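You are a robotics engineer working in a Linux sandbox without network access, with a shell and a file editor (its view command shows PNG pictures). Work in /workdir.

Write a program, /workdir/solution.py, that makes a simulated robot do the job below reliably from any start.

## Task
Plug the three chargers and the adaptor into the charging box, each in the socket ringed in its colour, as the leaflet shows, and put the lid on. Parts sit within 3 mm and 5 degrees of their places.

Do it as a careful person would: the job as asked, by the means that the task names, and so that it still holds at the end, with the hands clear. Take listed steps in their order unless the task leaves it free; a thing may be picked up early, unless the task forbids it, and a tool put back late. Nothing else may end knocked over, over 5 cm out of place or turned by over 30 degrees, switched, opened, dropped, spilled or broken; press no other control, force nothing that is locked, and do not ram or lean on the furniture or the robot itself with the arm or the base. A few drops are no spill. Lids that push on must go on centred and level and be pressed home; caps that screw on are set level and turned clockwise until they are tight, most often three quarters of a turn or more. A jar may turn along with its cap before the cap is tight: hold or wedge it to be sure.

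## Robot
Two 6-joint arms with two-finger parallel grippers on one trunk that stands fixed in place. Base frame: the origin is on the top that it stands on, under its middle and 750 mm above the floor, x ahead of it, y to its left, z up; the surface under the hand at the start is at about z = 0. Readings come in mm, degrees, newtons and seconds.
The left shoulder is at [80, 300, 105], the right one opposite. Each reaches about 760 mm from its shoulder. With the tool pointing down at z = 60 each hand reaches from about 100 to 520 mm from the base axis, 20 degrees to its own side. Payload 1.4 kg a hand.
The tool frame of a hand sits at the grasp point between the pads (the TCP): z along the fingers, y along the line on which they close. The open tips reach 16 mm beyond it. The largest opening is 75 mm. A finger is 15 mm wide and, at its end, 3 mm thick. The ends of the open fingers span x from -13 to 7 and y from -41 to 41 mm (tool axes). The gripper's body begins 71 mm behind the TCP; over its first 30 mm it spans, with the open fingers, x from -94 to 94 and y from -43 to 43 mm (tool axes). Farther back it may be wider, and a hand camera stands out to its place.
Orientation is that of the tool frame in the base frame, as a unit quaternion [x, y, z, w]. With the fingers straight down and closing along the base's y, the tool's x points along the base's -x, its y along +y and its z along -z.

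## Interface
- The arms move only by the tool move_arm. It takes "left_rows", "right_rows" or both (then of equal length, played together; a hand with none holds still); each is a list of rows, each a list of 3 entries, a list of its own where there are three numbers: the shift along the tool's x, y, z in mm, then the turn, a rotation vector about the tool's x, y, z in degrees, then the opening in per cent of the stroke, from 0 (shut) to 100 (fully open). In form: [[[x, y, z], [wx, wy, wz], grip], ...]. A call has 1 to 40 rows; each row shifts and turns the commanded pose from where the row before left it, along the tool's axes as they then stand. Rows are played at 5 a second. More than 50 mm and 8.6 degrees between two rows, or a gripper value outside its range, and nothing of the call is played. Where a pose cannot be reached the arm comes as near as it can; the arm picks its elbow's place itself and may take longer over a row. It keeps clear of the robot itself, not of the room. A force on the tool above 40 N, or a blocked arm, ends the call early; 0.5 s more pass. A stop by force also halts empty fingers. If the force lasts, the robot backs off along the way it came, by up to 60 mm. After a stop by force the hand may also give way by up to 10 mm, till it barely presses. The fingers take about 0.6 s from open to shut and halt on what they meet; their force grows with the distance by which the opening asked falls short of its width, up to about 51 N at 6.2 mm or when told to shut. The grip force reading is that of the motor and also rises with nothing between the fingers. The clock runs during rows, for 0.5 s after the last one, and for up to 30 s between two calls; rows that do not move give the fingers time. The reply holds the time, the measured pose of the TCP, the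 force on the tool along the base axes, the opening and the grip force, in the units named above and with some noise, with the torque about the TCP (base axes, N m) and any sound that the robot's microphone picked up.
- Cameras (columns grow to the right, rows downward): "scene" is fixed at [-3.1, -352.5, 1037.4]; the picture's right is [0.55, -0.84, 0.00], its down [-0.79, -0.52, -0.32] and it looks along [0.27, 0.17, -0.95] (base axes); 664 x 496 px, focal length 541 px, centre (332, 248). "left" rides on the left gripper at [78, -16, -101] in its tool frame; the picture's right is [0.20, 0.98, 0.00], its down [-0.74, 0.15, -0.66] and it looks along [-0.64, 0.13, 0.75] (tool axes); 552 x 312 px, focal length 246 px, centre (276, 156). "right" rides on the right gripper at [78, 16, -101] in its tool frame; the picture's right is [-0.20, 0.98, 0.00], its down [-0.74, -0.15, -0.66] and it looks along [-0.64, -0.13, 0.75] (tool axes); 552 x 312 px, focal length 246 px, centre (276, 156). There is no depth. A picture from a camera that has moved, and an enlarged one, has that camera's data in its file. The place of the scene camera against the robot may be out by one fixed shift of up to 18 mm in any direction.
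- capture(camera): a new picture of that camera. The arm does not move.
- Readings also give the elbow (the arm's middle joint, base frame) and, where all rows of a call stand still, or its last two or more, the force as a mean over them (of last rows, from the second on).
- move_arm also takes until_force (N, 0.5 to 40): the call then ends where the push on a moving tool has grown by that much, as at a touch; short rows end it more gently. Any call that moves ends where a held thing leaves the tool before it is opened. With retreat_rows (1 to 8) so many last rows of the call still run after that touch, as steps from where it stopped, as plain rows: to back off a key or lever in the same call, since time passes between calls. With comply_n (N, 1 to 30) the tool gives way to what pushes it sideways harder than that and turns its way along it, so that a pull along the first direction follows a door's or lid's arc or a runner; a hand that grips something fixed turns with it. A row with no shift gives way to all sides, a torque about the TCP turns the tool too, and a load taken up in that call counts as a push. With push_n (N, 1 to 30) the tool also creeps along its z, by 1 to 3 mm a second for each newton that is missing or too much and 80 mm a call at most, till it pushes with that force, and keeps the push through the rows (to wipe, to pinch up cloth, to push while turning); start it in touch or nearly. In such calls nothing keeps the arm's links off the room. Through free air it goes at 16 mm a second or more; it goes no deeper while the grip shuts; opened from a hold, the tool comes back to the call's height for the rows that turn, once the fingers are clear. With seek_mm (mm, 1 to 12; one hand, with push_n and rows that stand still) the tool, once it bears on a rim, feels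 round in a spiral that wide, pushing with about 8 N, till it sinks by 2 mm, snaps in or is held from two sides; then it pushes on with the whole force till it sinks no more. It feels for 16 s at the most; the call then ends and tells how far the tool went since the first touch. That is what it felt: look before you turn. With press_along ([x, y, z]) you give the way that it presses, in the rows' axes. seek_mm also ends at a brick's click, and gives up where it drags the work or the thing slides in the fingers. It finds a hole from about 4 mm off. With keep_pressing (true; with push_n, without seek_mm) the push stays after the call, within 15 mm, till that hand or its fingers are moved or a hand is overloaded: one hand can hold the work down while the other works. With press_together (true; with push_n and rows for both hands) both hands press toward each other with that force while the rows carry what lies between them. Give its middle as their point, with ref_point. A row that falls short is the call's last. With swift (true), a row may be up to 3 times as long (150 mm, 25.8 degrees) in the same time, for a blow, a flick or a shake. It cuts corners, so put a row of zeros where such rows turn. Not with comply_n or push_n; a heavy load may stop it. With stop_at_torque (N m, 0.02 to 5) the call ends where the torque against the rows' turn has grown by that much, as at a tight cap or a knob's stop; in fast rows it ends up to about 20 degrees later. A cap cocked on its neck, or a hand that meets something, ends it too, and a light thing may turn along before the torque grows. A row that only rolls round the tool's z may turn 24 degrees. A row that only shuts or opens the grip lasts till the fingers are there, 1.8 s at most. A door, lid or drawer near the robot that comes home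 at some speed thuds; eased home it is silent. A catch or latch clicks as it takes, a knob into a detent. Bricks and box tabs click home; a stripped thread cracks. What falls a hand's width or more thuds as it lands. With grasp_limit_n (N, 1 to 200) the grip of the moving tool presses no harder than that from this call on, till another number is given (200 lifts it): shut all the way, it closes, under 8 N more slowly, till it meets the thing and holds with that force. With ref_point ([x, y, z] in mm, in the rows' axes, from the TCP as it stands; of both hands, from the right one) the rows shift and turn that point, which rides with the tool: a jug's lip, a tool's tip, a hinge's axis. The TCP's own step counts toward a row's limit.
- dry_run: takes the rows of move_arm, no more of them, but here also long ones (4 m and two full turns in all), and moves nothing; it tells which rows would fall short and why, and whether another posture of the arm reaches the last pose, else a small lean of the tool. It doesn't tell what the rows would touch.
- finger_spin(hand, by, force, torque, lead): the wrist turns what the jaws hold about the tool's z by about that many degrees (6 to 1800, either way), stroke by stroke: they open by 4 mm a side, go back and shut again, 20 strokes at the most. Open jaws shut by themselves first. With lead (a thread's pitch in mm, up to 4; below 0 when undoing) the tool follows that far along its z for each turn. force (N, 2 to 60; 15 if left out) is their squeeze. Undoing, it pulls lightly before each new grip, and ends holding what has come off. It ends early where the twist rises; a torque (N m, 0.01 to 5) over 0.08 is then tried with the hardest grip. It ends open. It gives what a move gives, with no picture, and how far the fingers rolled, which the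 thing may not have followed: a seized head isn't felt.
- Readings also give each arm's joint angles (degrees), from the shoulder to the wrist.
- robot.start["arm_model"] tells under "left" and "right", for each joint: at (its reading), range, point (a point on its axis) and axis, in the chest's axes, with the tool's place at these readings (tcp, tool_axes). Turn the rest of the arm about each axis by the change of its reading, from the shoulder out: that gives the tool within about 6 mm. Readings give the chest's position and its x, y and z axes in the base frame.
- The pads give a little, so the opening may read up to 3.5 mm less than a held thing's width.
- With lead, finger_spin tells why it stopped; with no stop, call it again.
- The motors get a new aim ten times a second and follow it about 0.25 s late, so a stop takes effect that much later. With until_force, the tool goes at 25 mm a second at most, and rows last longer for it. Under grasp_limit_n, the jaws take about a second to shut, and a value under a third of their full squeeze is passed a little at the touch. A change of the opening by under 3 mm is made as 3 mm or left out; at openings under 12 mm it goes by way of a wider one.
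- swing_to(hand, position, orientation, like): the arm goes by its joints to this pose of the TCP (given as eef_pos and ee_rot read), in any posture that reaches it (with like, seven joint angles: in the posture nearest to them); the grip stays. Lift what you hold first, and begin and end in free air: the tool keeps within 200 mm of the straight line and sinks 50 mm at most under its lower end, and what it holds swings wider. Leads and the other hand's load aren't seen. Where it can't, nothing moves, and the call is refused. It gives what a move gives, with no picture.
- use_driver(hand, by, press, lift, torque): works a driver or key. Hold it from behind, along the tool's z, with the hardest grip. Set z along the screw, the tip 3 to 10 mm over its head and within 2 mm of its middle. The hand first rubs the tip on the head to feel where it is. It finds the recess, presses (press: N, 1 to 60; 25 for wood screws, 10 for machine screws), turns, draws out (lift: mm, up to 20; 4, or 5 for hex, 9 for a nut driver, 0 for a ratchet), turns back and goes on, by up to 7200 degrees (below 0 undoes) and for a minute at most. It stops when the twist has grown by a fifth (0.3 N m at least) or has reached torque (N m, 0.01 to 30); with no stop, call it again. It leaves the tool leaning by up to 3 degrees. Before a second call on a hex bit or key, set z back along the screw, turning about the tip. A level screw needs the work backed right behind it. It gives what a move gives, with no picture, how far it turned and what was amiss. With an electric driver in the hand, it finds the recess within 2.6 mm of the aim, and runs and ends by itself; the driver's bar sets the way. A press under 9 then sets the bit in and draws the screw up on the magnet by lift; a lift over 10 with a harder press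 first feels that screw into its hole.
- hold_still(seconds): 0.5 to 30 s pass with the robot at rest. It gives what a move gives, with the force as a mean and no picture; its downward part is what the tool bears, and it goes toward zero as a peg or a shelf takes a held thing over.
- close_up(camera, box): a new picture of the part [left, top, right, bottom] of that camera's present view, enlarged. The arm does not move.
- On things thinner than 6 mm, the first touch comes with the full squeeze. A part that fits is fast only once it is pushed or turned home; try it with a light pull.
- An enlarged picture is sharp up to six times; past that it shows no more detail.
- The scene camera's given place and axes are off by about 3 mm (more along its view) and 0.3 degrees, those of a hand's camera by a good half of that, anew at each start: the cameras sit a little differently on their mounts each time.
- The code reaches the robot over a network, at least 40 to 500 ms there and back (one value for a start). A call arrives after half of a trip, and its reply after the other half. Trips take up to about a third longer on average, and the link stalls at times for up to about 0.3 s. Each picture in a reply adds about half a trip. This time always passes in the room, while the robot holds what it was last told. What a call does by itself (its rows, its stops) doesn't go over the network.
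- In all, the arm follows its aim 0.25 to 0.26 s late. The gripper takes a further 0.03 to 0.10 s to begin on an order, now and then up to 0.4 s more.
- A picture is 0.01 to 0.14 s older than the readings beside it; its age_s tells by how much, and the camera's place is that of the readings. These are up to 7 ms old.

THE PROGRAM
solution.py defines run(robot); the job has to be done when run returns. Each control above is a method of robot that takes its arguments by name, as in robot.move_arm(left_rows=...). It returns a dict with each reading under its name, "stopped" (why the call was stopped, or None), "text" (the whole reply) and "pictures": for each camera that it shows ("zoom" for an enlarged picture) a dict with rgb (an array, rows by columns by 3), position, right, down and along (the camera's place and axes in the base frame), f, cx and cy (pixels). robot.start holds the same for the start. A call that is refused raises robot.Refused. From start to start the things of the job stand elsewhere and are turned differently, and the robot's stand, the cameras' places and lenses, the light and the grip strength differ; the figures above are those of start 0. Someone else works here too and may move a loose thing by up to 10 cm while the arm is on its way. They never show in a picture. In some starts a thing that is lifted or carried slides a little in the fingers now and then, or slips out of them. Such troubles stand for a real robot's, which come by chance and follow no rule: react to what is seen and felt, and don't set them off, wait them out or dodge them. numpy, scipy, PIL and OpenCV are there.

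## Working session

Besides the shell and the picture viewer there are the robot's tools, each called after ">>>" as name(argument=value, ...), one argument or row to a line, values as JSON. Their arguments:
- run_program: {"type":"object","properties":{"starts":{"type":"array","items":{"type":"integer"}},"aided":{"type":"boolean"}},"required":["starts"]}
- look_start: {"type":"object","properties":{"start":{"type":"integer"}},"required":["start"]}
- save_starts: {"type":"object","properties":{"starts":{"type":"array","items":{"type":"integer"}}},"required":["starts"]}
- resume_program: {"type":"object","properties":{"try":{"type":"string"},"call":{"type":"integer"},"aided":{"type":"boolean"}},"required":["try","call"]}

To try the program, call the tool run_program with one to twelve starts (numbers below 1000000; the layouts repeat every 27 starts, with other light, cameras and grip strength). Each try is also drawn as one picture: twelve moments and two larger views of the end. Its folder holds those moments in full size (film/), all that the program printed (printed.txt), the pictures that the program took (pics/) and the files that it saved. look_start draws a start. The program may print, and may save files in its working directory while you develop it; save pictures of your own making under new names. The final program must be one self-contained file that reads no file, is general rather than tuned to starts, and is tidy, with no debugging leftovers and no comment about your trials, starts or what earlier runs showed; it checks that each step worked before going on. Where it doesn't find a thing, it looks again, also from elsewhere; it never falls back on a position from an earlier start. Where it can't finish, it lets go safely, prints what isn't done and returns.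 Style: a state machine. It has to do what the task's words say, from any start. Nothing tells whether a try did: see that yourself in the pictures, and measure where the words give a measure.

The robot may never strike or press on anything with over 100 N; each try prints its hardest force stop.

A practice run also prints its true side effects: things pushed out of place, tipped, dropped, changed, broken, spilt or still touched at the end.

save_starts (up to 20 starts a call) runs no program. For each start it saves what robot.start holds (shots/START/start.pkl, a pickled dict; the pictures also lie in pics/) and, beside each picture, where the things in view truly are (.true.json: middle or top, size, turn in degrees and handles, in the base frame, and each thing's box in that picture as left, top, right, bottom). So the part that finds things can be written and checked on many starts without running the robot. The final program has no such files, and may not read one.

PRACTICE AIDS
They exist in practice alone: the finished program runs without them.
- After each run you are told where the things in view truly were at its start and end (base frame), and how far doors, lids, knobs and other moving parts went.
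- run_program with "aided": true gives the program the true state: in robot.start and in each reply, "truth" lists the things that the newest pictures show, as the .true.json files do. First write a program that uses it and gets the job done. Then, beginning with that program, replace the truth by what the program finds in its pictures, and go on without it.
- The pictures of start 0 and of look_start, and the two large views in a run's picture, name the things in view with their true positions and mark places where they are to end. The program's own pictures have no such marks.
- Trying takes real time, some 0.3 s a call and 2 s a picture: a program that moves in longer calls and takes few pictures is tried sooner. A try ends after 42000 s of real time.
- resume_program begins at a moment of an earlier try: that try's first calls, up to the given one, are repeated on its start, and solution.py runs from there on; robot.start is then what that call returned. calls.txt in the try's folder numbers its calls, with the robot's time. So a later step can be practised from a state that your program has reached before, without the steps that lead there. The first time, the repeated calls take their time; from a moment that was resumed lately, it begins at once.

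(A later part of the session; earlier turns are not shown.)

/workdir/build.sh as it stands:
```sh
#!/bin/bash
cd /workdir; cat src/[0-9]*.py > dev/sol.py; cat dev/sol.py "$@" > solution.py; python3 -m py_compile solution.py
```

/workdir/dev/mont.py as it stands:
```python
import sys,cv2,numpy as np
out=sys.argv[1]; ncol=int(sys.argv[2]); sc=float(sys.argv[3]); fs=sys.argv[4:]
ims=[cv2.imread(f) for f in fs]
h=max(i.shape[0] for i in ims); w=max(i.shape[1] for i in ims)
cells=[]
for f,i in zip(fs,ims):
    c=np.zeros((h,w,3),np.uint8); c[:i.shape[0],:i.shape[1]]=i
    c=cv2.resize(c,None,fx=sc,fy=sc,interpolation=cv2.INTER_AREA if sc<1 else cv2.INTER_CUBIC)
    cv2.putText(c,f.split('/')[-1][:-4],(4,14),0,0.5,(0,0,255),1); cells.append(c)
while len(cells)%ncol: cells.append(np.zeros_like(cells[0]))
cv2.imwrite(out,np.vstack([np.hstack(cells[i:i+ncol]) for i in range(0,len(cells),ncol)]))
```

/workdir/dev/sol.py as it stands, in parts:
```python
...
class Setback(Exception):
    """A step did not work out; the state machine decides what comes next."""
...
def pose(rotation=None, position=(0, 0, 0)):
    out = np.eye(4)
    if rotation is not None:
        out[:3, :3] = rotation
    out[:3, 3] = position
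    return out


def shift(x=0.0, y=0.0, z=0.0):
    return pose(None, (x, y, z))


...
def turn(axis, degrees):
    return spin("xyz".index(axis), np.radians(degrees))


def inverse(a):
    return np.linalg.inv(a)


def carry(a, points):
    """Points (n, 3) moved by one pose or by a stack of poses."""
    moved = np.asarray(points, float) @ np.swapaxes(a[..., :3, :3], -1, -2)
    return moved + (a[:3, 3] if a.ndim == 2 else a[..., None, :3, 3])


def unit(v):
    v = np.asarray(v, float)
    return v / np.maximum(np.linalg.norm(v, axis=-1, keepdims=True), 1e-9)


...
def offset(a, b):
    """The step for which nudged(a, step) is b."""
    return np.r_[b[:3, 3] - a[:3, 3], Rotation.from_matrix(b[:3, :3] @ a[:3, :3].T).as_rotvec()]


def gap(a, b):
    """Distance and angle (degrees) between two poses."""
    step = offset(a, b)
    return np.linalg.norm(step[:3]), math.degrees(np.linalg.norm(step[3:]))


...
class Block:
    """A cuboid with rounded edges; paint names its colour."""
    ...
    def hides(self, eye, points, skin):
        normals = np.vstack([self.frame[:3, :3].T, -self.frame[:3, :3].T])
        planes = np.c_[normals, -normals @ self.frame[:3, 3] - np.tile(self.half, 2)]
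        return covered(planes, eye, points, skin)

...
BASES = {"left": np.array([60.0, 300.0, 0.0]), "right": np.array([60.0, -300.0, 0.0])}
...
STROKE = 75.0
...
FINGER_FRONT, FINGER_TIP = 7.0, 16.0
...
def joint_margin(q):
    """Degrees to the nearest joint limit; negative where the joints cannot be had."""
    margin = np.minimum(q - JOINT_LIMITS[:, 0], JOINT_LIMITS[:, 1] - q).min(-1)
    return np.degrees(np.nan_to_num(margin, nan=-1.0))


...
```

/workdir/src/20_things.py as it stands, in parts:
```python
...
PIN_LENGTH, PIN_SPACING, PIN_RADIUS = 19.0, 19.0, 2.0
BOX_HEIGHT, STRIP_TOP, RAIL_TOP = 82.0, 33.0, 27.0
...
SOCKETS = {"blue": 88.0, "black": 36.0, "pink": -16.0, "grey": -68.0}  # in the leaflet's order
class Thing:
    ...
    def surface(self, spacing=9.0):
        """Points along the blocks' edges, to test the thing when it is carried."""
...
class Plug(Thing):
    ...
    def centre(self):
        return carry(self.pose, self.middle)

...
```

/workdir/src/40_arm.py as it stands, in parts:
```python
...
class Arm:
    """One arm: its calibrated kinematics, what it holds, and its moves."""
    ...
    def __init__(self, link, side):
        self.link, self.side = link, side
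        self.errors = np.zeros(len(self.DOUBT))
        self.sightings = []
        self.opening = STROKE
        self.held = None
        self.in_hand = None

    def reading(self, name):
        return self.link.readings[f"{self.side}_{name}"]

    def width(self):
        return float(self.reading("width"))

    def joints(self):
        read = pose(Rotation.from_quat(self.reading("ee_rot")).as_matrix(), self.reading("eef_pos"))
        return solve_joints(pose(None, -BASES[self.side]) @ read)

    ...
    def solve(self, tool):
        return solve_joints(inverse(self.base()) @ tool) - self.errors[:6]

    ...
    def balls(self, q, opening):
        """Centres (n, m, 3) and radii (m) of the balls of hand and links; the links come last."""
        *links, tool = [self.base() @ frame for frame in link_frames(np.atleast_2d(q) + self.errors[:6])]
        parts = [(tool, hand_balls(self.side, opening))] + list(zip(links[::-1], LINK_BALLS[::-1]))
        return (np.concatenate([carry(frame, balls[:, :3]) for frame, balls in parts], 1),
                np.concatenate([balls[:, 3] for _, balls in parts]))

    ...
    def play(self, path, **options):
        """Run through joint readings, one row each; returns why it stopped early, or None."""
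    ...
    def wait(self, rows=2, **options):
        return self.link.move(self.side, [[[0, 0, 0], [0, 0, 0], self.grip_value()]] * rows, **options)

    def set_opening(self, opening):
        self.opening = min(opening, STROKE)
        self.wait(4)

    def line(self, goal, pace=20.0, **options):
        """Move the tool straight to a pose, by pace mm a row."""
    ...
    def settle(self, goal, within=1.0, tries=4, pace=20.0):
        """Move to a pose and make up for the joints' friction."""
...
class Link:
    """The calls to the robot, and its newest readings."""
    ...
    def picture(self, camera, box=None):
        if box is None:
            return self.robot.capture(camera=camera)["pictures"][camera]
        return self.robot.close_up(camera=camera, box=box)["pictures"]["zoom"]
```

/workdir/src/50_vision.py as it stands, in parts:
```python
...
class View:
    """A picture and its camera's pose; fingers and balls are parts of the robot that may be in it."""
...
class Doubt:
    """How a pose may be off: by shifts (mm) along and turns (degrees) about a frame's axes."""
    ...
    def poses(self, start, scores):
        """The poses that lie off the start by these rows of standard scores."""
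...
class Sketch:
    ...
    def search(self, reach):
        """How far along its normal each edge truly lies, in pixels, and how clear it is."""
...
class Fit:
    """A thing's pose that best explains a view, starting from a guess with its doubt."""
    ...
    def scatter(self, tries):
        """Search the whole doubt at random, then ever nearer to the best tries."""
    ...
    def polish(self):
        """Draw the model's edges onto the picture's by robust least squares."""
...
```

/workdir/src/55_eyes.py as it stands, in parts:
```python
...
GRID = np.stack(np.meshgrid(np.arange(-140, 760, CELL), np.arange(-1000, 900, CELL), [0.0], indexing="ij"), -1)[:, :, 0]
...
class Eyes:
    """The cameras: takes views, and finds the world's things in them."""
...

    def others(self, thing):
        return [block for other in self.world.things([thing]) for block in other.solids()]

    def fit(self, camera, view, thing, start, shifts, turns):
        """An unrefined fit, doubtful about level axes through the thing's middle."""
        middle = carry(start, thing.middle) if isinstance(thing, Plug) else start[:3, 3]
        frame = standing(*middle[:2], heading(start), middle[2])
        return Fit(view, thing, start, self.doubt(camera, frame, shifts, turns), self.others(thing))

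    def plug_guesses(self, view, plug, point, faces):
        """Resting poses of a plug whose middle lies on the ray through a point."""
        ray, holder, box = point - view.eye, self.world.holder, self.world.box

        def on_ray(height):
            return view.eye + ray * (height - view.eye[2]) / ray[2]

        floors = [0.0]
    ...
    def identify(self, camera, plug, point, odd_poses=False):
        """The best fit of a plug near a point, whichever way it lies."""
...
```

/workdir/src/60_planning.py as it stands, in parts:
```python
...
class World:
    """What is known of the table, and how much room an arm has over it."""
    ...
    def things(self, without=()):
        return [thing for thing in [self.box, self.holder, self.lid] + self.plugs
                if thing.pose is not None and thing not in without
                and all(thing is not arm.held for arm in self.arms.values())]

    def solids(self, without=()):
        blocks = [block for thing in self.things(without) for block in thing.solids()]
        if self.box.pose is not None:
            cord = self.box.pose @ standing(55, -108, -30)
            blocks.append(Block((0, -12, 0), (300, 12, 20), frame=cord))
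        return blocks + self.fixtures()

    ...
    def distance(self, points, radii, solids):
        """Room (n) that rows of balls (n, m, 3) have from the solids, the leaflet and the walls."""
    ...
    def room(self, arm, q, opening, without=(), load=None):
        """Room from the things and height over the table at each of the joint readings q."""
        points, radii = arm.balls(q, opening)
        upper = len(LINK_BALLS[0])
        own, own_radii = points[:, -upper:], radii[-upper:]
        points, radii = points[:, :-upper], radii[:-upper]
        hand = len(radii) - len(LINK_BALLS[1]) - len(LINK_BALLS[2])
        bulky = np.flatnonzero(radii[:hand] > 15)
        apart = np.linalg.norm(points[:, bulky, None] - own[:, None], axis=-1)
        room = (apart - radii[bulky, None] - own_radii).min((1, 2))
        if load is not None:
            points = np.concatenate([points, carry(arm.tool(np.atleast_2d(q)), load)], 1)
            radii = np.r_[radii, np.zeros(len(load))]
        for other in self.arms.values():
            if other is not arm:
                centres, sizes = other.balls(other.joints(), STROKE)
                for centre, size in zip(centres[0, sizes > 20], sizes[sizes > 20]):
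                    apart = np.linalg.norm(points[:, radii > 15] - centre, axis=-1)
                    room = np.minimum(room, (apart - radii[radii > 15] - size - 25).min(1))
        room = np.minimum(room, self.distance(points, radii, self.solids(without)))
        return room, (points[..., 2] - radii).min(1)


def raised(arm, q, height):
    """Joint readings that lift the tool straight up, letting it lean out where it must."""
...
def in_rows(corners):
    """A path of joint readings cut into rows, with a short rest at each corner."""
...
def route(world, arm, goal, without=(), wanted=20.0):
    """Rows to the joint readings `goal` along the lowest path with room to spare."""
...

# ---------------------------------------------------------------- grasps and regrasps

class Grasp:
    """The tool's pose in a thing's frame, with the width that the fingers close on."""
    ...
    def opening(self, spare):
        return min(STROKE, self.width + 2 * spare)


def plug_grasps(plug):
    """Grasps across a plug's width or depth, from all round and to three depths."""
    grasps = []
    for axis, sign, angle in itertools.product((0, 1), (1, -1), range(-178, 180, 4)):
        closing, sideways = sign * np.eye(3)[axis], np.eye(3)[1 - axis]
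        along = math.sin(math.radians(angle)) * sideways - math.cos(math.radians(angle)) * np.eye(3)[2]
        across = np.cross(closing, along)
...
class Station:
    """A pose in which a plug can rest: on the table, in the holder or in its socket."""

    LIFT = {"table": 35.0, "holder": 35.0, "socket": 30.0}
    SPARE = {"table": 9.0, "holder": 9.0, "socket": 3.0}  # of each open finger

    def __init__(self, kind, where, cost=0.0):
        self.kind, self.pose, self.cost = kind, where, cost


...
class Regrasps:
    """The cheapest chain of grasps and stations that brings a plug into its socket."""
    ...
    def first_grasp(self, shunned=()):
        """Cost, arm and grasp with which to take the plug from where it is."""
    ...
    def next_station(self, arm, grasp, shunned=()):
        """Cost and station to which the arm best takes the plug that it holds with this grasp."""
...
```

```bash
cd /workdir; python3 - <<'E'
p='src/40_arm.py'; s=open(p).read()
s=s.replace('''        self.in_hand = None

''','''        self.in_hand = None
        self.home = self.upright(50 if side == "left" else -20)

    @staticmethod
    def upright(yaw):
        """Joint readings with the hand drawn in, high over the table."""
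        return np.radians([yaw, -10, 8, 85, 0, 0])

''')
s=s.replace('''        self.opening = min(opening, STROKE)
        self.wait(4)
''','''        self.opening = min(opening, STROKE)
        self.wait(3)
''')
open(p,'w').write(s)
p='src/60_planning.py'; s=open(p).read()
s=s.replace("other.balls(other.joints(), STROKE)","other.balls(other.home, STROKE)")
s=s.replace('SPARE = {"table": 9.0, "holder": 9.0, "socket": 3.0}','SPARE = {"table": 4.5, "holder": 4.5, "socket": 2.5}')
s=s.replace('''# ---------------------------------------------------------------- grasps and regrasps''','''def viewpoints(world, arm, targets, distances, without=()):
    """Joint readings from which the arm's camera sees the targets over its fingers, and their costs."""
    point, mount = targets.mean(0), arm.mount()
    ray = mount[:3, :3] @ unit((0, -0.3, 1))
    tools = np.array([pose(None, point) @ turn("z", yaw) @ turn("y", 180 + tilt) @ pose(None, -mount[:3, 3] - far * ray)
                      for yaw in range(0, 360, 15) for tilt in range(-30, 41, 10) for far in distances])
    q = arm.solve(tools)
    tools, q = tools[joint_margin(q) > 3], q[joint_margin(q) > 3]
    if not len(q):
        return q, np.zeros(0)
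    load = None if arm.held is None else carry(arm.in_hand, arm.held.surface())
    room = np.minimum(*world.room(arm, q, arm.width(), load=load))
    eyes = (tools @ mount)[:, :3, 3]
    slant = np.degrees(np.arccos(unit(eyes - point)[:, 2]))
    blocks = world.solids(without)
    hidden = [np.any([block.hides(eye, targets, 0.5) for block in blocks], 0).mean() for eye in eyes]
    costs = (slant / 40) ** 2 + 4 * np.array(hidden) + 15 / np.maximum(room, 1)
    safe = room > (15 if arm.sightings else 35)
    return q[safe], costs[safe]


# ---------------------------------------------------------------- grasps and regrasps''')
open(p,'w').write(s)
p='src/55_eyes.py'; s=open(p).read()
s+='''
    def track(self, camera, thing, shifts, turns, near=None):
        """The fit of a thing that should be where it was, in a view of it or of the part near a point."""
        around = np.vstack([block.corners() for block in thing.solids()])
        if near is not None:
            around = Block(near - 70, near + 70).corners()
        view = self.view(camera, np.vstack([around + 12, around - 12]))
        return self.fit(camera, view, thing, thing.pose, shifts, turns).scatter(900).polish()

    def held(self, arm, view, shifts, turns):
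        """The fit of what an arm holds; the fingers leave it free only in their own plane."""
        doubt = Doubt(arm.tool() @ shift(z=8), (shifts, 0.7, shifts), (0.8, turns, 0.8))
        return Fit(view, arm.held, arm.tool() @ arm.in_hand, doubt, self.others(arm.held), True).scatter(900).polish()
'''
open(p,'w').write(s)
E
cat > src/70_job.py <<'E'


# ---------------------------------------------------------------- the job

class Job:
    """The state machine: each state is a method that returns the next state."""

    def __init__(self, robot):
        self.link = Link(robot)
        self.arms = {side: Arm(self.link, side) for side in BASES}
        self.world = World(self.arms)
        self.eyes = Eyes(self.link, self.world)
        self.waiting = list(self.world.plugs)
        self.arm = self.grasp = self.station = self.plan = self.inspected_by = None
        self.shunned_grasps, self.shunned_stations = [], []
        self.setbacks = 0

    @property
    def plug(self):
        return self.waiting[0]

    # ------------------------------------------------------------ moves

    def move(self, arm, q):
        stopped = arm.play(route(self.world, arm, q))
        if stopped:
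            raise Setback(f"the {arm.side} arm was stopped on its way: {stopped}")

    def park(self, arm):
        if np.abs(arm.joints() - arm.home).max() > 0.1:
            self.move(arm, arm.home)

    def travel(self, arm, q):
        """Move an arm through free air, with the other one out of its way."""
        if joint_margin(q) < 0:
            raise Setback(f"the {arm.side} arm cannot reach its aim")
        for other in self.arms.values():
            if other is not arm:
                self.park(other)
        self.move(arm, q)

    def look_at(self, arm, targets, distances, near=None, without=()):
        q, costs = viewpoints(self.world, arm, targets, distances, without)
        if not len(q):
            raise Setback(f"the {arm.side} arm finds no place to look from")
        near = arm.joints() if near is None else near
        self.travel(arm, q[np.argmin(costs + 0.5 * np.linalg.norm(q - near, axis=1))])

    def lift(self, arm, height):
        """Raise the tool straight up."""
        arm.play(in_rows(raised(arm, arm.joints(), arm.tool()[2, 3] + height)))

    # ------------------------------------------------------------ looking round

    def missing(self):
        world = self.world
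        return [thing for thing in [world.box, world.lid, world.holder] + self.waiting[::-1] if thing.pose is None]

    def look_round(self, camera):
        """Search one view for all that is missing; returns the cells that it shows bare."""
        view = self.eyes.view(camera)
        for small in (False, True):
            for thing in self.missing():
                if isinstance(thing, Plug) == small and (fit := self.eyes.search(camera, view, thing)):
                    thing.pose = self.eyes.grounded(fit)
            if not small:
                bare = self.world.table.note(view, self.eyes.others(None))
        return bare

    def survey(self):
        bare = np.zeros(GRID.shape[:2], bool)
        for yaws in ((50, -20), (-25, 40), (90, 85)):
            for arm, yaw in zip(self.arms.values(), yaws):
                self.move(arm, arm.upright(yaw))
            bare |= self.look_round("scene")
            if not self.missing():
                return self.choose
        raise Setback("not found: " + ", ".join(thing.name for thing in self.missing()))

    def calibrate(self, arm):
        """Learn the arm's errors from views of the box in very different postures."""
        box = self.world.box
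        rings = carry(box.pose, [(0, y, STRIP_TOP) for y in SOCKETS.values()])
        tried = []
        while len(arm.sightings) < 6:
            q, costs = viewpoints(self.world, arm, rings, (190, 230, 280, 340))
            if len(tried) == 10 or not len(q):
                raise Setback(f"the {arm.side} hand's camera does not make out the box")
            novelty = np.min([np.linalg.norm((q - seen) * (1.5, 1.5, 1.5, 1, 1.5, 0.6), axis=1) for seen in tried], 0) if tried else 0
            tried.append(q[np.argmin(0.5 * costs - novelty + 0.1 * np.linalg.norm(q - arm.joints(), axis=1))])
            self.travel(arm, tried[-1])
            fit = self.eyes.fit(arm.side, self.eyes.view(arm.side), box, box.pose, 0.1, 0.1).scatter(4000).polish()
            if fit.merit > Eyes.SURE - 0.1:
                arm.calibrate(box.pose @ inverse(fit.pose) @ fit.view.pose)

    # ------------------------------------------------------------ taking a plug

    def choose(self):
        """Plan the way of the next plug, and pick the arm that takes it."""
        if not self.waiting:
            return None
        if self.missing():
            return self.survey
        for with_table in (False, True):
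            self.plan = Regrasps(self.world, self.plug, list(self.arms.values()), with_table)
            cost, self.arm, self.grasp = self.plan.first_grasp(self.shunned_grasps)
            if cost < 11:
                break
        if not np.isfinite(cost):
            raise Setback(f"no way to take the {self.plug.name} plug")
        return self.take if self.inspected_by is self.arm else self.inspect

    def inspect(self):
        """Look at the plug from close by."""
        arm, plug, holder = self.arm, self.plug, self.world.holder
        self.calibrate(arm)
        arm.set_opening(STROKE)
        near = arm.solve(plug.pose @ self.grasp.frame)
        self.look_at(arm, plug.solids()[0].corners(), (150, 180, 220), near, [plug])
        if min(block.distance(plug.centre()) for block in holder.solids()) < 70:
            fit = self.eyes.track(arm.side, holder, (5, 5, 0.1), (0.1, 0.1, 1.5), plug.centre())
            if fit.merit > Eyes.PLAUSIBLE:
                holder.pose = fit.pose
        fit = self.eyes.identify(arm.side, plug, plug.centre(), odd_poses=True)
        if fit.merit < Eyes.SURE:
            fit = self.eyes.search(arm.side, self.eyes.view(arm.side), plug, odd_poses=True)
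        if fit is None:
            plug.pose = None
            raise Setback(f"the {plug.name} plug is not where it was")
        plug.pose, self.inspected_by = fit.pose, arm
        return self.choose

    def follow(self, arm, thing, shifts):
        """Bring a thing's pose up to date, if it is still there."""
        fit = self.eyes.track(arm.side, thing, (shifts, shifts, 0.5), (0.5, 0.5, shifts))
        if fit.merit < Eyes.PLAUSIBLE:
            raise Setback(f"the {thing.name} thing has moved")
        thing.pose = fit.pose

    def take(self):
        arm, plug, grasp = self.arm, self.plug, self.grasp
        self.inspected_by = None
        self.shunned_grasps.append((arm.side, grasp.frame))
        tool = plug.pose @ grasp.frame
        room = self.world.room(arm, arm.solve(tool), grasp.opening(4.5), [plug])[0][0]
        arm.set_opening(grasp.opening(np.clip(2 + room / 2, 3.5, 10)))
        height = max(25, plug.solids()[0].corners()[:, 2].max() + 10 - carry(tool, (0, 0, FINGER_TIP))[2])
        self.travel(arm, arm.solve(shift(z=height) @ tool))
        self.follow(arm, plug, 2.0)
        arm.settle(shift(z=height) @ plug.pose @ grasp.frame, 1.2)
        if arm.line(shift(z=1.5) @ plug.pose @ grasp.frame, 5, until_force=14):
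            raise Setback(f"the fingers met something at the {plug.name} plug")
        self.follow(arm, plug, 1.0)
        arm.settle(plug.pose @ grasp.frame, 1.2, 2)
        arm.in_hand = inverse(grasp.squared(inverse(plug.pose) @ arm.tool()))
        arm.set_opening(0)
        if not -5 < arm.width() - grasp.width < 2.5:
            raise Setback(f"the fingers did not close on the {plug.name} plug")
        arm.held = plug
        self.lift(arm, 35)
        self.check_hold(arm)
        self.shunned_grasps.pop()
        return self.bring

    def check_hold(self, arm, view=None):
        """Make sure that the arm still holds its thing, and measure how."""
        thing = arm.held
        if arm.width() < 5:
            arm.held = thing.pose = None
            raise Setback(f"the {thing.name} thing has slipped out")
        if view is None:
            corners = np.vstack([block.corners() for block in thing.solids(arm.tool() @ arm.in_hand)])
            view = self.eyes.view(arm.side, np.vstack([corners + 10, corners - 10]))
        fit = self.eyes.held(arm, view, 1.0, 2.0)
        if fit.merit < Eyes.SURE:
            wider = self.eyes.held(arm, view, 5.0, 12.0)
            fit = wider if wider.merit > fit.merit + 0.05 else fit
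        if fit.merit > Eyes.PLAUSIBLE - 0.1:
            arm.in_hand = inverse(arm.tool()) @ fit.pose

    # ------------------------------------------------------------ putting it down

    def bring(self):
        """Choose where the held plug goes next."""
        arm = self.arm
        grasp = Grasp(inverse(arm.in_hand), self.grasp.width)
        cost, self.station = self.plan.next_station(arm, grasp, self.shunned_stations)
        if not np.isfinite(cost):
            raise Setback(f"no place to take the {self.plug.name} plug to")
        return self.insert if self.station.kind == "socket" else self.set_down

    def hand_for(self, where):
        return where @ inverse(self.arm.in_hand)

    def let_go(self, arm, spare, height):
        arm.held.pose = arm.tool() @ arm.in_hand
        arm.set_opening(arm.width() + 2 * spare + 2)
        arm.held = None
        self.lift(arm, height)

    def set_down(self):
        """Stand the held plug in the holder's slot or lay it on the table."""
        arm, plug, holder, where = self.arm, self.plug, self.world.holder, self.station.pose
        self.shunned_stations.append(where)
        in_holder = self.station.kind == "holder"
        place = inverse(holder.pose) @ where
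        if in_holder:
            spot = Block(where[:3, 3] - (20, 20, 0), where[:3, 3] + (20, 20, 0)).corners()
            self.look_at(arm, spot, (170, 200, 240), arm.solve(self.hand_for(where)), [holder])
            fit = self.eyes.track(arm.side, holder, (6, 6, 0.1), (0.1, 0.1, 1.5))
            if fit.merit < Eyes.PLAUSIBLE:
                holder.pose = None
                raise Setback("the holder is not where it was")
            holder.pose = fit.pose
            where = holder.pose @ place
        self.travel(arm, arm.solve(shift(z=PIN_LENGTH + 12) @ self.hand_for(where)))
        self.check_hold(arm)
        if in_holder:
            fit = self.eyes.track(arm.side, holder, (1, 1, 0.1), (0.1, 0.1, 0.3), where[:3, 3])
            if fit.merit > Eyes.PLAUSIBLE:
                holder.pose = fit.pose
            where = holder.pose @ place
        arm.settle(shift(z=PIN_LENGTH + 4) @ self.hand_for(where), 0.8)
        arm.line(shift(z=-3) @ self.hand_for(where), 2.5, until_force=8)
        short = (arm.tool() @ arm.in_hand)[2, 3] - where[2, 3]
        if short > 6:
            self.lift(arm, 20)
            raise Setback(f"the {plug.name} plug met something on its way down")
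        self.shunned_stations.pop()
        self.let_go(arm, 4.5, 45)
        plug.pose = where
        return self.choose

    def aim(self, seat, height):
        """Hold the plug over its socket by sight; returns how far off it was."""
        arm, box = self.arm, self.world.box
        socket = box.pose @ seat
        body = arm.held.solids(arm.tool() @ arm.in_hand)[0]
        around = np.vstack([body.corners(), carry(socket, Block((-75, -35, 0), (75, 35, 0)).corners())])
        view = self.eyes.view(arm.side, around)
        self.check_hold(arm, view)
        fit = self.eyes.fit(arm.side, view, box, box.pose, (1.5, 1.5, 0.1), (0.1, 0.1, 0.4)).scatter(900).polish()
        if fit.merit < Eyes.PLAUSIBLE - 0.1:
            raise Setback("the box is not where it was")
        box.pose = fit.pose
        goal = shift(z=PIN_LENGTH + height) @ self.hand_for(box.pose @ seat)
        miss = offset(arm.tool() @ arm.in_hand, goal @ arm.in_hand)
        return goal, miss

    def insert(self):
        arm, plug, box = self.arm, self.plug, self.world.box
        seat = inverse(box.pose) @ self.station.pose
        self.travel(arm, arm.solve(shift(z=PIN_LENGTH + 55) @ self.hand_for(box.pose @ seat)))
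        goal, _ = self.aim(seat, 22)
        arm.settle(shift(z=30) @ goal, 1.5, 2)
        arm.settle(goal, 1.0, 2, 8)
        for _ in range(4):
            goal, miss = self.aim(seat, 4)
            if np.linalg.norm(miss[:2]) < 0.5 and abs(miss[2]) < 2:
                break
            arm.settle(goal, 0.4, 5, 5)
        stopped = arm.line(self.hand_for(box.pose @ seat), 2, until_force=10)
        short = lambda: offset(box.pose @ seat, arm.tool() @ arm.in_hand)
        print("  down", stopped, short()[:3].round(1))
        stopped = arm.wait(12, push_n=28)
        print("  push", stopped, short()[:3].round(1), arm.reading("wrist_force"))
        self.let_go(arm, 2.5, 90)
        plug.pose = box.pose @ seat
        self.waiting.pop(0)
        return self.choose

    def recover(self, setback):
        raise setback


def run(robot):
    job = Job(robot)
    state = job.survey
    while state:
        try:
            state = state()
        except Setback as setback:
            state = job.recover(setback)
E
python3 - <<'E'
p='/workdir/src/60_planning.py'; s=open(p).read()
s=s.replace('''        return min(STROKE, self.width + 2 * spare)
''','''        return min(STROKE, self.width + 2 * spare)

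    def squared(self, frame):
        """What becomes of a nearby tool pose when the fingers close and centre the thing."""
        closing = self.frame[:3, 1]
        along = unit(frame[:3, 2] - closing * (frame[:3, 2] @ closing))
        place = frame[:3, 3] + closing * ((self.frame[:3, 3] - frame[:3, 3]) @ closing)
        return pose(np.c_[np.cross(closing, along), closing, along], place)
''')
open(p,'w').write(s)
p='/workdir/src/55_eyes.py'; s=open(p).read()
s=s.replace('''    def others(self, thing):
        return [block for other in self.world.things([thing]) for block in other.solids()]
''','''    def others(self, thing):
        """The blocks that may hide a thing."""
        blocks = [block for other in self.world.things([thing]) for block in other.solids()]
        for arm in self.world.arms.values():
            if arm.held not in (None, thing):
                blocks += arm.held.solids(arm.tool() @ arm.in_hand)
        return blocks

    @staticmethod
    def grounded(fit):
        """A fit's pose with the camera's part of the doubt taken out along the line of sight."""
        resting = fit.doubt.poses(fit.start, np.r_[fit.scores[:6], np.zeros(6)][None])[0]
        seen, eye = fit.pose[:3, 3] + (0, 0, 20), fit.view.eye
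        resting[:2, 3] = (eye + (seen - eye) * (resting[2, 3] + 20 - eye[2]) / (seen[2] - eye[2]))[:2]
        return resting
''')
open(p,'w').write(s)
E
cat > dev/tail.py <<'E'


# ======================================================= dev hooks
import pickle as _pk, time as _time, traceback as _tb, functools as _ft, os as _os
np.set_printoptions(precision=1,suppress=True,linewidth=200)
_NAMES={'blue':'blue charger','black':'black charger','pink':'pink charger','grey':'grey adaptor','box':'charging box','holder':'charger holder','lid':'charging box lid'}
_S=dict(truth={},calls=0,job=None,log=[],n=0,state='',fits=[],pic=None)
def _true(thing):
    t=_S['truth'].get(_NAMES[thing.name])
    if t is None: return None
    if isinstance(thing,Plug): return np.array(t['centre'])
    return np.array(t['centre'])*[1,1,0]
def _mid(thing,P): return carry(P,(thing.middle[0],0,(thing.size[2]-19)/2)) if isinstance(thing,Plug) else P[:3,3]
def _log(*a): _S['log'].append(f"[{_S['calls']}] "+' '.join(str(x) for x in a))
class _Robot:
    def __init__(s,r): s.r=r; s.start=r.start; s.Refused=r.Refused; s.note(r.start)
    def note(s,rep):
        for t in rep.get('truth') or []: _S['truth'][t['name']]=t
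    def __getattr__(s,n):
        def f(**k):
            rep=getattr(s.r,n)(**k); _S['calls']+=1; s.note(rep)
            if n=='move_arm':
                o={a:b for a,b in k.items() if 'rows' not in a}; side='left' if 'left_rows' in k else 'right'
                if rep['stopped'] or o: _log('   move',o,rep['stopped'],np.array(rep[side+'_wrist_force']),'|',rep['text'][:0] if not('push_n' in o) else [l for l in rep['text'].split('\n') if ':' not in l or 'seek' in l][:3])
            return rep
        return f
def _draw(f,tag):
    v=f.view; im=v.rgb.clip(0,255).astype(np.uint8); im=cv2.resize(im,None,fx=1.5,fy=1.5,interpolation=cv2.INTER_CUBIC)
    for p,w in zip((f.sketch.pixels+.5)*1.5-.5,f.sketch.weights): cv2.circle(im,tuple((p*16).clip(-1e6,1e6).astype(int).tolist()),15,(0,255,0) if w>.5 else (255,255,0),-1,cv2.LINE_AA,4)
    cv2.imwrite(f'f{_S["calls"]:03d}_{tag}.jpg',im[:,:,::-1],[1,88])
def _report(f,tag):
    if f is None: _log(' ',tag,'none'); return
    if getattr(f,'told',0): return
    f.told=1; t=_true(f.thing); e='' if t is None else _mid(f.thing,f.pose)-t; o=offset(f.start,f.pose)
    _log(' ',tag,f.thing.name,f'm{f.merit:.2f} sh{f.share:.2f} st{f.strength:.2f} li{f.likeness:.2f}','moved',o[:3],np.degrees(o[3:]),'err',e)
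    _draw(f,f'{tag}_{f.thing.name}')
    v=f.view; _S['fits'].append(dict(call=_S['calls'],tag=tag,name=f.thing.name,pic=v.picture,cam=v.pose,wood=v.wood0,fingers=v.fingers,balls=v.balls0,start=f.start,doubt=f.doubt.parts,others=[(b.half,b.radius,b.frame) for b in f.others],held=f.held,pose=f.pose,truth=_S['truth'].get(_NAMES[f.thing.name])))
_vi=View.__init__
def _vinit(s,picture,camera,wood,fingers=(),balls=()):
    _vi(s,picture,camera,wood,fingers,balls); s.picture={k:picture[k] for k in('rgb','f','cx','cy')}; s.wood0=wood; s.balls0=balls
View.__init__=_vinit
_depth=[0]
def _wrap(cls,name,after):
    old=getattr(cls,name)
    @_ft.wraps(old)
    def new(s,*a,**k):
        _depth[0]+=1
        try: r=old(s,*a,**k)
        finally: _depth[0]-=1
        after(s,r,*a); return r
    setattr(cls,name,new)
_wrap(Eyes,'identify',lambda s,r,*a:_report(r,'identify'))
_wrap(Fit,'polish',lambda s,r,*a:_depth[0]==0 and _report(r,'held' if r.held else 'fit'))
def _settled(s,r,goal,*a):
    o=offset(s.tool(),goal); _log('   settle',o[:3],np.degrees(o[3:]))
_old_settle=Arm.settle
def _settle(s,goal,*a,**k):
    c=_S['calls']; _old_settle(s,goal,*a,**k); o=offset(s.tool(),goal); _log('   settle',_S['calls']-c,o[:3],np.degrees(o[3:]))
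Arm.settle=_settle
_old_cal=Arm.calibrate
def _cal(s,c):
    before=offset(s.tool(),c@inverse(s.mount())); _old_cal(s,c); _log('   cal',np.degrees(s.joints()).round(),'pre',before[:3],np.degrees(before[3:]))
    if len(s.sightings)==6: _log('   errors',np.degrees(s.errors[:6]),s.errors[6:9],np.degrees(s.errors[9:12]),s.errors[12:],'res',np.array([gap(s.tool(q)@s.mount(),c) for q,c in s.sightings]).T.tolist().__repr__()[:0],np.array([gap(s.tool(q)@s.mount(),c) for q,c in s.sightings]).max(0))
Arm.calibrate=_cal
def _tilt(T): return round(math.degrees(math.atan2(T[2,0],-T[2,2])))
_print=print
def print(*a,**k): _log(*a); _print(*a,**k) if str(a[0])[0]!=' ' else None
def run(robot):
    job=Job(_Robot(robot)); _S['job']=job; state=job.survey; t0=_time.time()
    try:
        while state:
            n=state.__name__; x=''
            if n=='take': x=f'{job.plug.name} {job.arm.side} w{job.grasp.width} tilt {_tilt(job.plug.pose@job.grasp.frame)} q{np.degrees(job.arm.solve(job.plug.pose@job.grasp.frame)).round()}'
            if n in('set_down','insert'): x=f'{job.station.kind} {job.station.pose[:3,3].round()} tilt {_tilt(job.hand_for(job.station.pose))} q{np.degrees(job.arm.solve(job.hand_for(job.station.pose))).round()}'
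            _log('==',n,x,f"t={job.link.readings['clock']:.0f} real={_time.time()-t0:.0f}")
            try: state=state()
            except Setback as setback:
                _log('!! SETBACK',setback); _print('setback',n,setback); state=job.recover(setback)
    except Exception: _log(_tb.format_exc()); _print(_tb.format_exc()[-300:])
    finally:
        open('log.txt','w').write('\n'.join(_S['log'])+'\n'); _pk.dump(_S['fits'],open('fits.pkl','wb'))
E
./build.sh dev/tail.py
```

```text
(no output)
```

>>> run_program(
  starts=[1],
  aided=true,
)

```text
start 1: the program ran to its end; ended at 205 s after 105 calls; force stops 0; side effects: wc camera is still touched; wc cover is still touched; picture: runs/010_start1/film.png
truly, at the start (base frame, mm): blue charger middle [458.0, -254.0, 35.0], turned -174.0 degrees; black charger middle [141.0, 32.0, 17.0], turned 17.0 degrees; pink charger middle [149.0, -67.0, 14.0], turned 107.0 degrees; grey adaptor middle [381.0, 46.0, 20.0], turned -68.0 degrees; charging box lid middle [338.0, 211.0, 18.0], turned 178.0 degrees; battery cover middle [350.0, 350.0, 8.0], turned -105.0 degrees; charger holder middle [343.0, -267.0, 14.0], turned -84.0 degrees; camera body middle [337.0, 434.0, 18.0], turned -78.0 degrees; charging box cord middle [543.0, -248.0, 21.0]; camera battery middle [230.0, 360.0, 14.0], turned -15.0 degrees; charging box plug middle [687.0, -320.0, 160.0], turned -90.0 degrees; charging box middle [270.0, -20.0, 41.0], turned -90.0 degrees; leaflet middle [598.0, 35.0, 133.0], turned -89.0 degrees; leaflet middle [559.0, 590.0, 133.0], turned -90.0 degrees
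truly, at the end (base frame, mm): blue charger middle [270.0, 68.0, 49.0], turned -90.0 degrees; black charger middle [141.0, 32.0, 17.0], turned 17.0 degrees; pink charger middle [149.0, -67.0, 14.0], turned 107.0 degrees; grey adaptor middle [381.0, 46.0, 20.0], turned -68.0 degrees; charging box lid middle [338.0, 211.0, 18.0], turned 178.0 degrees; camera body middle [358.0, 456.0, 17.0], turned -97.0 degrees; battery cover middle [367.0, 361.0, 8.0], turned -110.0 degrees; steel thumb nut middle [225.0, 450.0, 8.0], turned 90.0 degrees; camera battery middle [230.0, 360.0, 14.0], turned -15.0 degrees; charger holder middle [343.0, -267.0, 14.0], turned -84.0 degrees; leaflet middle [559.0, 590.0, 133.0], turned -90.0 degrees; wrist cuff middle [235.0, 740.0, 44.0], turned -82.0 degrees; charging box cord middle [544.0, -248.0, 21.0]; charging box middle [270.0, -20.0, 41.0], turned -90.0 degrees; charging box plug middle [687.0, -320.0, 160.0], turned -90.0 degrees
setback take the fingers did not close on the black plug
e 1553, in recover
    raise setback
  File "solution.py", line 1639, in run
    try: state=state()
               ~~~~~^^
  File "solution.py", line 1438, in take
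    raise Setback(f"the fingers did not close on the {plug.name} plug")
<run_path>.Setback: the fingers did not close on the black plug
```

```bash
cd /workdir; cat $(ls -d runs/* | tail -1)/log.txt
```

```text
[0] == survey  t=0 real=0
[4]   fit box m0.77 sh0.94 st0.88 li0.96 moved [-2.2  1.5  8.4] [-0.2 -0.6  0. ] err [11.8  5.5  8.4]
[5]   fit lid m0.79 sh1.00 st0.89 li0.93 moved [-1.1  1.9  1.3] [-0.7 -0.5 -1.7] err [12.9  6.9  1.3]
[6]   fit holder m0.54 sh0.88 st0.70 li0.86 moved [10.8 -2.1 -5.2] [0.6 0.3 1.4] err [ 7.8  0.9 -5.2]
[7]   fit holder m-0.04 sh0.58 st0.37 li0.27 moved [-2.5 22.7  3.6] [-0.  -0.1  0.5] err [162.5 873.7   3.6]
[8]   fit holder m0.25 sh0.89 st0.45 li0.78 moved [25.  -0.6 -3.5] [0.5 0.1 1.5] err [-54.   -5.6  -3.5]
[9]   fit holder m-0.20 sh0.88 st0.18 li0.35 moved [ -1.5 -20.4  -1.5] [ 0.1  0.  -3.4] err [163.5 678.6  -1.5]
[10]   identify grey m0.41 sh0.95 st0.52 li0.95 moved [ 0.1  6.3 22.9] [-0.  0.  0.] err [-309.5 -263.7   25.3]
[11]   identify grey m0.36 sh0.91 st0.55 li0.88 moved [ 0.  -9.5 -2.7] [-7.5  0.1  0.2] err [-309.7  185.5   27.8]
[12]   identify grey m0.61 sh1.00 st0.73 li0.97 moved [ 2.2  0.5 -1.1] [-1.5 -8.3  2.2] err [16.2  5.5 -1.6]
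[13]   identify pink m0.81 sh1.00 st0.87 li0.97 moved [ 0.3  0.3 -0.1] [0.1 0.  0.5] err [12.9  4.7 -3.3]
[14]   identify black m0.33 sh0.96 st0.50 li0.87 moved [-0.2 -1.8  5.6] [ 0.1 -1.9 -0.2] err [205.9 408.4   4.4]
[15]   identify black m0.18 sh1.00 st0.26 li0.93 moved [1.1 0.2 0.7] [-0.3 -0.1  0.9] err [-277.6  -56.9   13.6]
[16]   identify black m0.26 sh0.61 st0.47 li0.98 moved [ 0.3 -6.7  4.8] [5.9 0.5 0. ] err [ -54.8 -288.8   15.6]
[17]   identify black m0.28 sh1.00 st0.36 li0.94 moved [-0.4  0.1 -6.2] [-0.4 -0.1 -0.1] err [-157.5  -26.2   -9.6]
[18]   identify blue m0.56 sh0.57 st0.86 li0.84 moved [ 0.3 -0.3 -1.4] [ 0.1  0.3 -1.4] err [16.8  2.1 -4.2]
[19]   identify blue m0.27 sh0.98 st0.44 li0.76 moved [-0.2 -0.3  2.6] [-0.1 -0.1 -1.6] err [-213.7  616.6  -23.8]
[20]   identify blue m-0.02 sh0.99 st0.35 li0.48 moved [0.2 0.3 0.6] [-3.2  5.5  0.2] err [-170.6  318.    10.2]
[21]   identify blue m0.12 sh0.21 st0.81 li0.00 moved [-0.4  0.1  1.8] [-0.  -0.  -0.6] err [-52.4 291.9 -22.3]
[21] == choose  t=6 real=34
[21] == inspect  t=6 real=34
[23]   fit box m0.58 sh0.59 st0.88 li0.87 moved [-11.5   4.3   4.5] [ 1.5 -2.1 -0.5] err [2.1 9.1 4.5]
[23]    cal [ 34.  24. -13.  82.  20.  79.] pre [16.5 -0.4 -5.5] [-1.5  2.1  0.5]
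[25]   fit box m0.74 sh0.87 st0.87 li0.94 moved [-0.6  7.8  7.2] [ 0.9 -0.5 -0.1] err [12.9 12.7  7.2]
[25]    cal [  74.    4.   12.   66.  -18. -106.] pre [ 1.8 -5.7 -7. ] [-0.9  0.5  0.1]
[27]   fit box m0.67 sh0.66 st0.91 li0.93 moved [ 0.6  0.1 -0.5] [ 0.2  0.6 -0.3] err [14.1  4.9 -0.5]
[27]    cal [ 58.  22. -18.  82.  -1. -32.] pre [-2.1  0.5  0.5] [-0.2 -0.6  0.3]
[29]   fit box m0.68 sh0.86 st0.87 li0.82 moved [ 1.5 -1.8 -3.2] [-0.4  0.3 -0.2] err [15.   3.  -3.2]
[29]    cal [ 16. -13.  17.  72.  38. 111.] pre [-2.3  0.4  2.7] [ 0.4 -0.3  0.2]
[31]   fit box m0.66 sh0.67 st0.89 li0.92 moved [-0.1  1.2 -0.3] [ 0.1 -0.3  0.1] err [13.4  6.1 -0.3]
[31]    cal [ 37.   1.  13.  65.  20. 114.] pre [ 0.9 -0.9  0.3] [-0.1  0.3 -0.1]
[33]   fit box m0.65 sh0.66 st0.89 li0.93 moved [0.8 1.6 0.7] [-0.1 -0.3  0.1] err [14.3  6.4  0.7]
[33]    cal [ 72.  14. -14.  85. -20.  88.] pre [ 0.2 -1.7 -0.2] [ 0.1  0.3 -0.1]
[33]    errors [-0.6  0.2  0.6  2.3  0.9 -1.2] [23.5  3.9 -2.3] [-0.7 -0.6 -0. ] [-0.6  1.   0.6] res  [1.9 0.7]
[36]   fit holder m0.40 sh0.60 st0.76 li0.63 moved [9.9 0.1 0.4] [-0.3 -0.1  0. ] err [16.3  2.6  0.4]
[37]   identify blue m0.67 sh0.56 st0.98 li0.93 moved [-0.1  0.6 -0.5] [0.6 0.  0.4] err [11.7  3.5 -2.1]
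[37] == choose  t=64 real=71
[37] == take blue right w34 tilt -13 q[  6.  27.  -5.  65. -13.  91.] t=64 real=72
[40]   fit blue m0.66 sh0.70 st0.94 li0.80 moved [ 0.9 -1.8  0.5] [ 0.  -0.1  0.2] err [12.6  1.7 -1.6]
[41]    settle 1 [-0.3 -0.9  0.5] [ 0.2 -0.2 -0.2]
[42]    move {'until_force': 14} None [ 1.4 -0.1 -0.1] | 
[43]   fit blue m0.66 sh0.69 st0.94 li0.81 moved [0.3 0.7 0.6] [-0.1 -0.2  0.2] err [12.8  2.4 -1. ]
[45]    settle 2 [-0.1 -0.9  0.2] [-0.1  0.2  0.2]
[48]   held blue m0.60 sh0.67 st0.85 li0.88 moved [ 0.7 -0.3 -0.9] [ 1.  -0.1  0. ] err [12.   0.4 -1. ]
[48] == bring  t=85 real=89
[48] == insert socket [283.  73.  33.] tilt -15 q[ 62.  31. -13.  62. -13.  62.] t=85 real=89
[50]   held blue m0.62 sh0.67 st0.88 li0.86 moved [ 0.6 -0.2 -0.6] [-0.4  0.2 -0.1] err [16.1  4.7 -1.1]
[50]   fit box m0.62 sh0.59 st0.91 li0.90 moved [1.2 0.4 1.7] [-0.1  0.2 -0.2] err [14.7  5.3  1.7]
[52]    settle 2 [-0.8 -0.8 -3. ] [-0.6  0.4 -0.1]
[54]    settle 2 [0.  0.8 2.6] [ 0.2 -0.1 -0.1]
[55]   held blue m0.58 sh0.63 st0.84 li0.88 moved [-0.2  0.6  0.5] [ 0.6 -0.4  0.1] err [16.8  4.9 -1. ]
[55]   fit box m0.60 sh0.50 st0.93 li0.91 moved [-0.1 -0.  -0.1] [ 0.1  0.1 -0. ] err [14.6  5.3  1.6]
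[60]    settle 5 [0.4 0.2 1.5] [ 0.2 -0.1 -0.2]
[61]   held blue m0.58 sh0.67 st0.82 li0.91 moved [ 0.5 -0.4 -0.8] [ 0.1  0.2 -0.1] err [16.2  5.6 -2.2]
[61]   fit box m0.52 sh0.41 st0.92 li0.89 moved [-0.2  0.1 -0.5] [-0.   0.   0.1] err [14.4  5.4  1.1]
[66]    settle 5 [-0.1  0.7  1.9] [0.2 0.  0.1]
[67]   held blue m0.58 sh0.68 st0.82 li0.87 moved [ 0.3 -0.  -0.2] [0.  0.1 0.1] err [16.2  5.5 -1.5]
[67]   fit box m0.52 sh0.41 st0.92 li0.88 moved [-0.1  0.1  0.3] [-0.   0.   0.1] err [14.3  5.5  1.5]
[68]    settle 1 [-0.  -0.   0.2] [ 0.  -0.1  0. ]
[69]   held blue m0.58 sh0.67 st0.81 li0.90 moved [ 0.2 -0.1 -0.2] [0.1 0.1 0.1] err [15.8  5.5 -2.5]
[69]   fit box m0.54 sh0.43 st0.92 li0.89 moved [-0.8  0.7 -0.2] [0. 0. 0.] err [13.5  6.2  1.3]
[74]    settle 5 [ 0.3 -0.2  1.2] [ 0.1 -0.  -0. ]
[75]    move {'until_force': 10} None [1.4 1.4 5.1] | 
[75]   down None [ 1.4 -0.4 10. ]
[76]    move {'push_n': 28} None [-3.1 -1.7 21.3] | []
[76]   push None [ 3.1 -1.   1.4] [-3.1, -1.7, 21.3]
[78] == choose  t=132 real=153
[78] == inspect  t=132 real=155
[81]   fit box m0.42 sh0.56 st0.76 li0.74 moved [ -9.9 -19.2  -2.2] [-1.3 -2.5  1.2] err [  3.6 -13.   -1. ]
[81]    cal [-35.  25. -16.  84. -19. -79.] pre [17.4 15.2  1.7] [ 1.3  2.5 -1.2]
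[83]   fit box m0.65 sh0.78 st0.84 li0.91 moved [ 0.9 -4.8  5.1] [-0.2 -1.2  0.2] err [14.4  1.4  6.3]
[83]    cal [-76.   9.   8.  65.  18. 103.] pre [ 1.8  4.4 -4.6] [ 0.2  1.2 -0.2]
[85]   fit box m0.67 sh0.67 st0.91 li0.92 moved [ 1.5 -0.8 -0.1] [-0.4 -0.   0.3] err [15.   5.4  1.2]
[85]    cal [-61.  26. -23.  82.   2.  29.] pre [-1.3 -0.3  0.3] [ 0.4  0.  -0.3]
[87]   fit box m0.49 sh0.54 st0.84 li0.78 moved [ 1.  -0.9  1.4] [-1.3 -0.5  0.1] err [14.5  5.3  2.7]
[87]    cal [ -26.    2.   29.   48.  -38. -106.] pre [ 0.2 -1.9 -0.1] [ 1.3  0.5 -0.1]
[89]   fit box m0.51 sh0.72 st0.84 li0.64 moved [ 1.6 -1.6  0.9] [-0.  -0.2  0.1] err [15.1  4.6  2.2]
[89]    cal [-19.   2.   4.  78. -39. -97.] pre [-0.7  1.5 -1. ] [ 0.   0.2 -0.1]
[91]   fit box m0.62 sh0.64 st0.88 li0.88 moved [-0.   1.8  1. ] [ 0.6 -0.  -0.2] err [13.5  8.   2.2]
[91]    cal [-82.  30. -18.  85.  29.  63.] pre [ 0.1 -0.6 -0.9] [-0.6  0.   0.2]
[91]    errors [ 0.2 -0.5  0.3  3.4 -0.7  1.6] [28.2  7.4  0.1] [0.5 0.3 0. ] [-0.2 -0.2  0.1] res  [3.6 1.1]
[94]   identify black m0.56 sh1.00 st0.65 li0.93 moved [ 0.   0.1 -0.1] [-0.8 -0.2 -1.6] err [195.  409.5  13.8]
[94] == choose  t=183 real=199
[94] == take black left w40 tilt 41 q[-2. 17. 36. 44. 39. 71.] t=183 real=202
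[97]   fit black m0.51 sh1.00 st0.58 li0.96 moved [ 0.9 -0.4 -1.6] [-0.1 -0.1 -0.1] err [195.9 409.1  12.2]
[100]    settle 3 [-0.1  0.3 -0.7] [ 0.1 -0.2 -0. ]
[101]    move {'until_force': 14} None [-1.1 -1.2  8.8] | 
[102]   fit black m0.50 sh1.00 st0.60 li0.96 moved [ 4.5  2.  -1.2] [ 1.3 -0.2 -1.3] err [200.4 411.3  10.9]
[104]    settle 2 [ -4.5  -6.5 -22.2] [-5.6  1.4  0.1]
[105] !! SETBACK the fingers did not close on the black plug
[105] Traceback (most recent call last):
  File "solution.py", line 1641, in run
    _log('!! SETBACK',setback); _print('setback',n,setback); state=job.recover(setback)
                                                                   ~~~~~~~~~~~^^^^^^^^^
  File "solution.py", line 1553, in recover
    raise setback
  File "solution.py", line 1639, in run
    try: state=state()
               ~~~~~^^
  File "solution.py", line 1438, in take
    raise Setback(f"the fingers did not close on the {plug.name} plug")
<run_path>.Setback: the fingers did not close on the black plug
```

```bash
cd /workdir; R=runs/010_start1; python3 dev/mont.py view/a.png 3 0.62 $R/f069_held_blue.jpg $R/f069_fit_box.jpg $R/f094_identify_black.jpg $R/f036_fit_holder.jpg $R/f087_fit_box.jpg $R/f048_held_blue.jpg
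```

```text
(no output)
```

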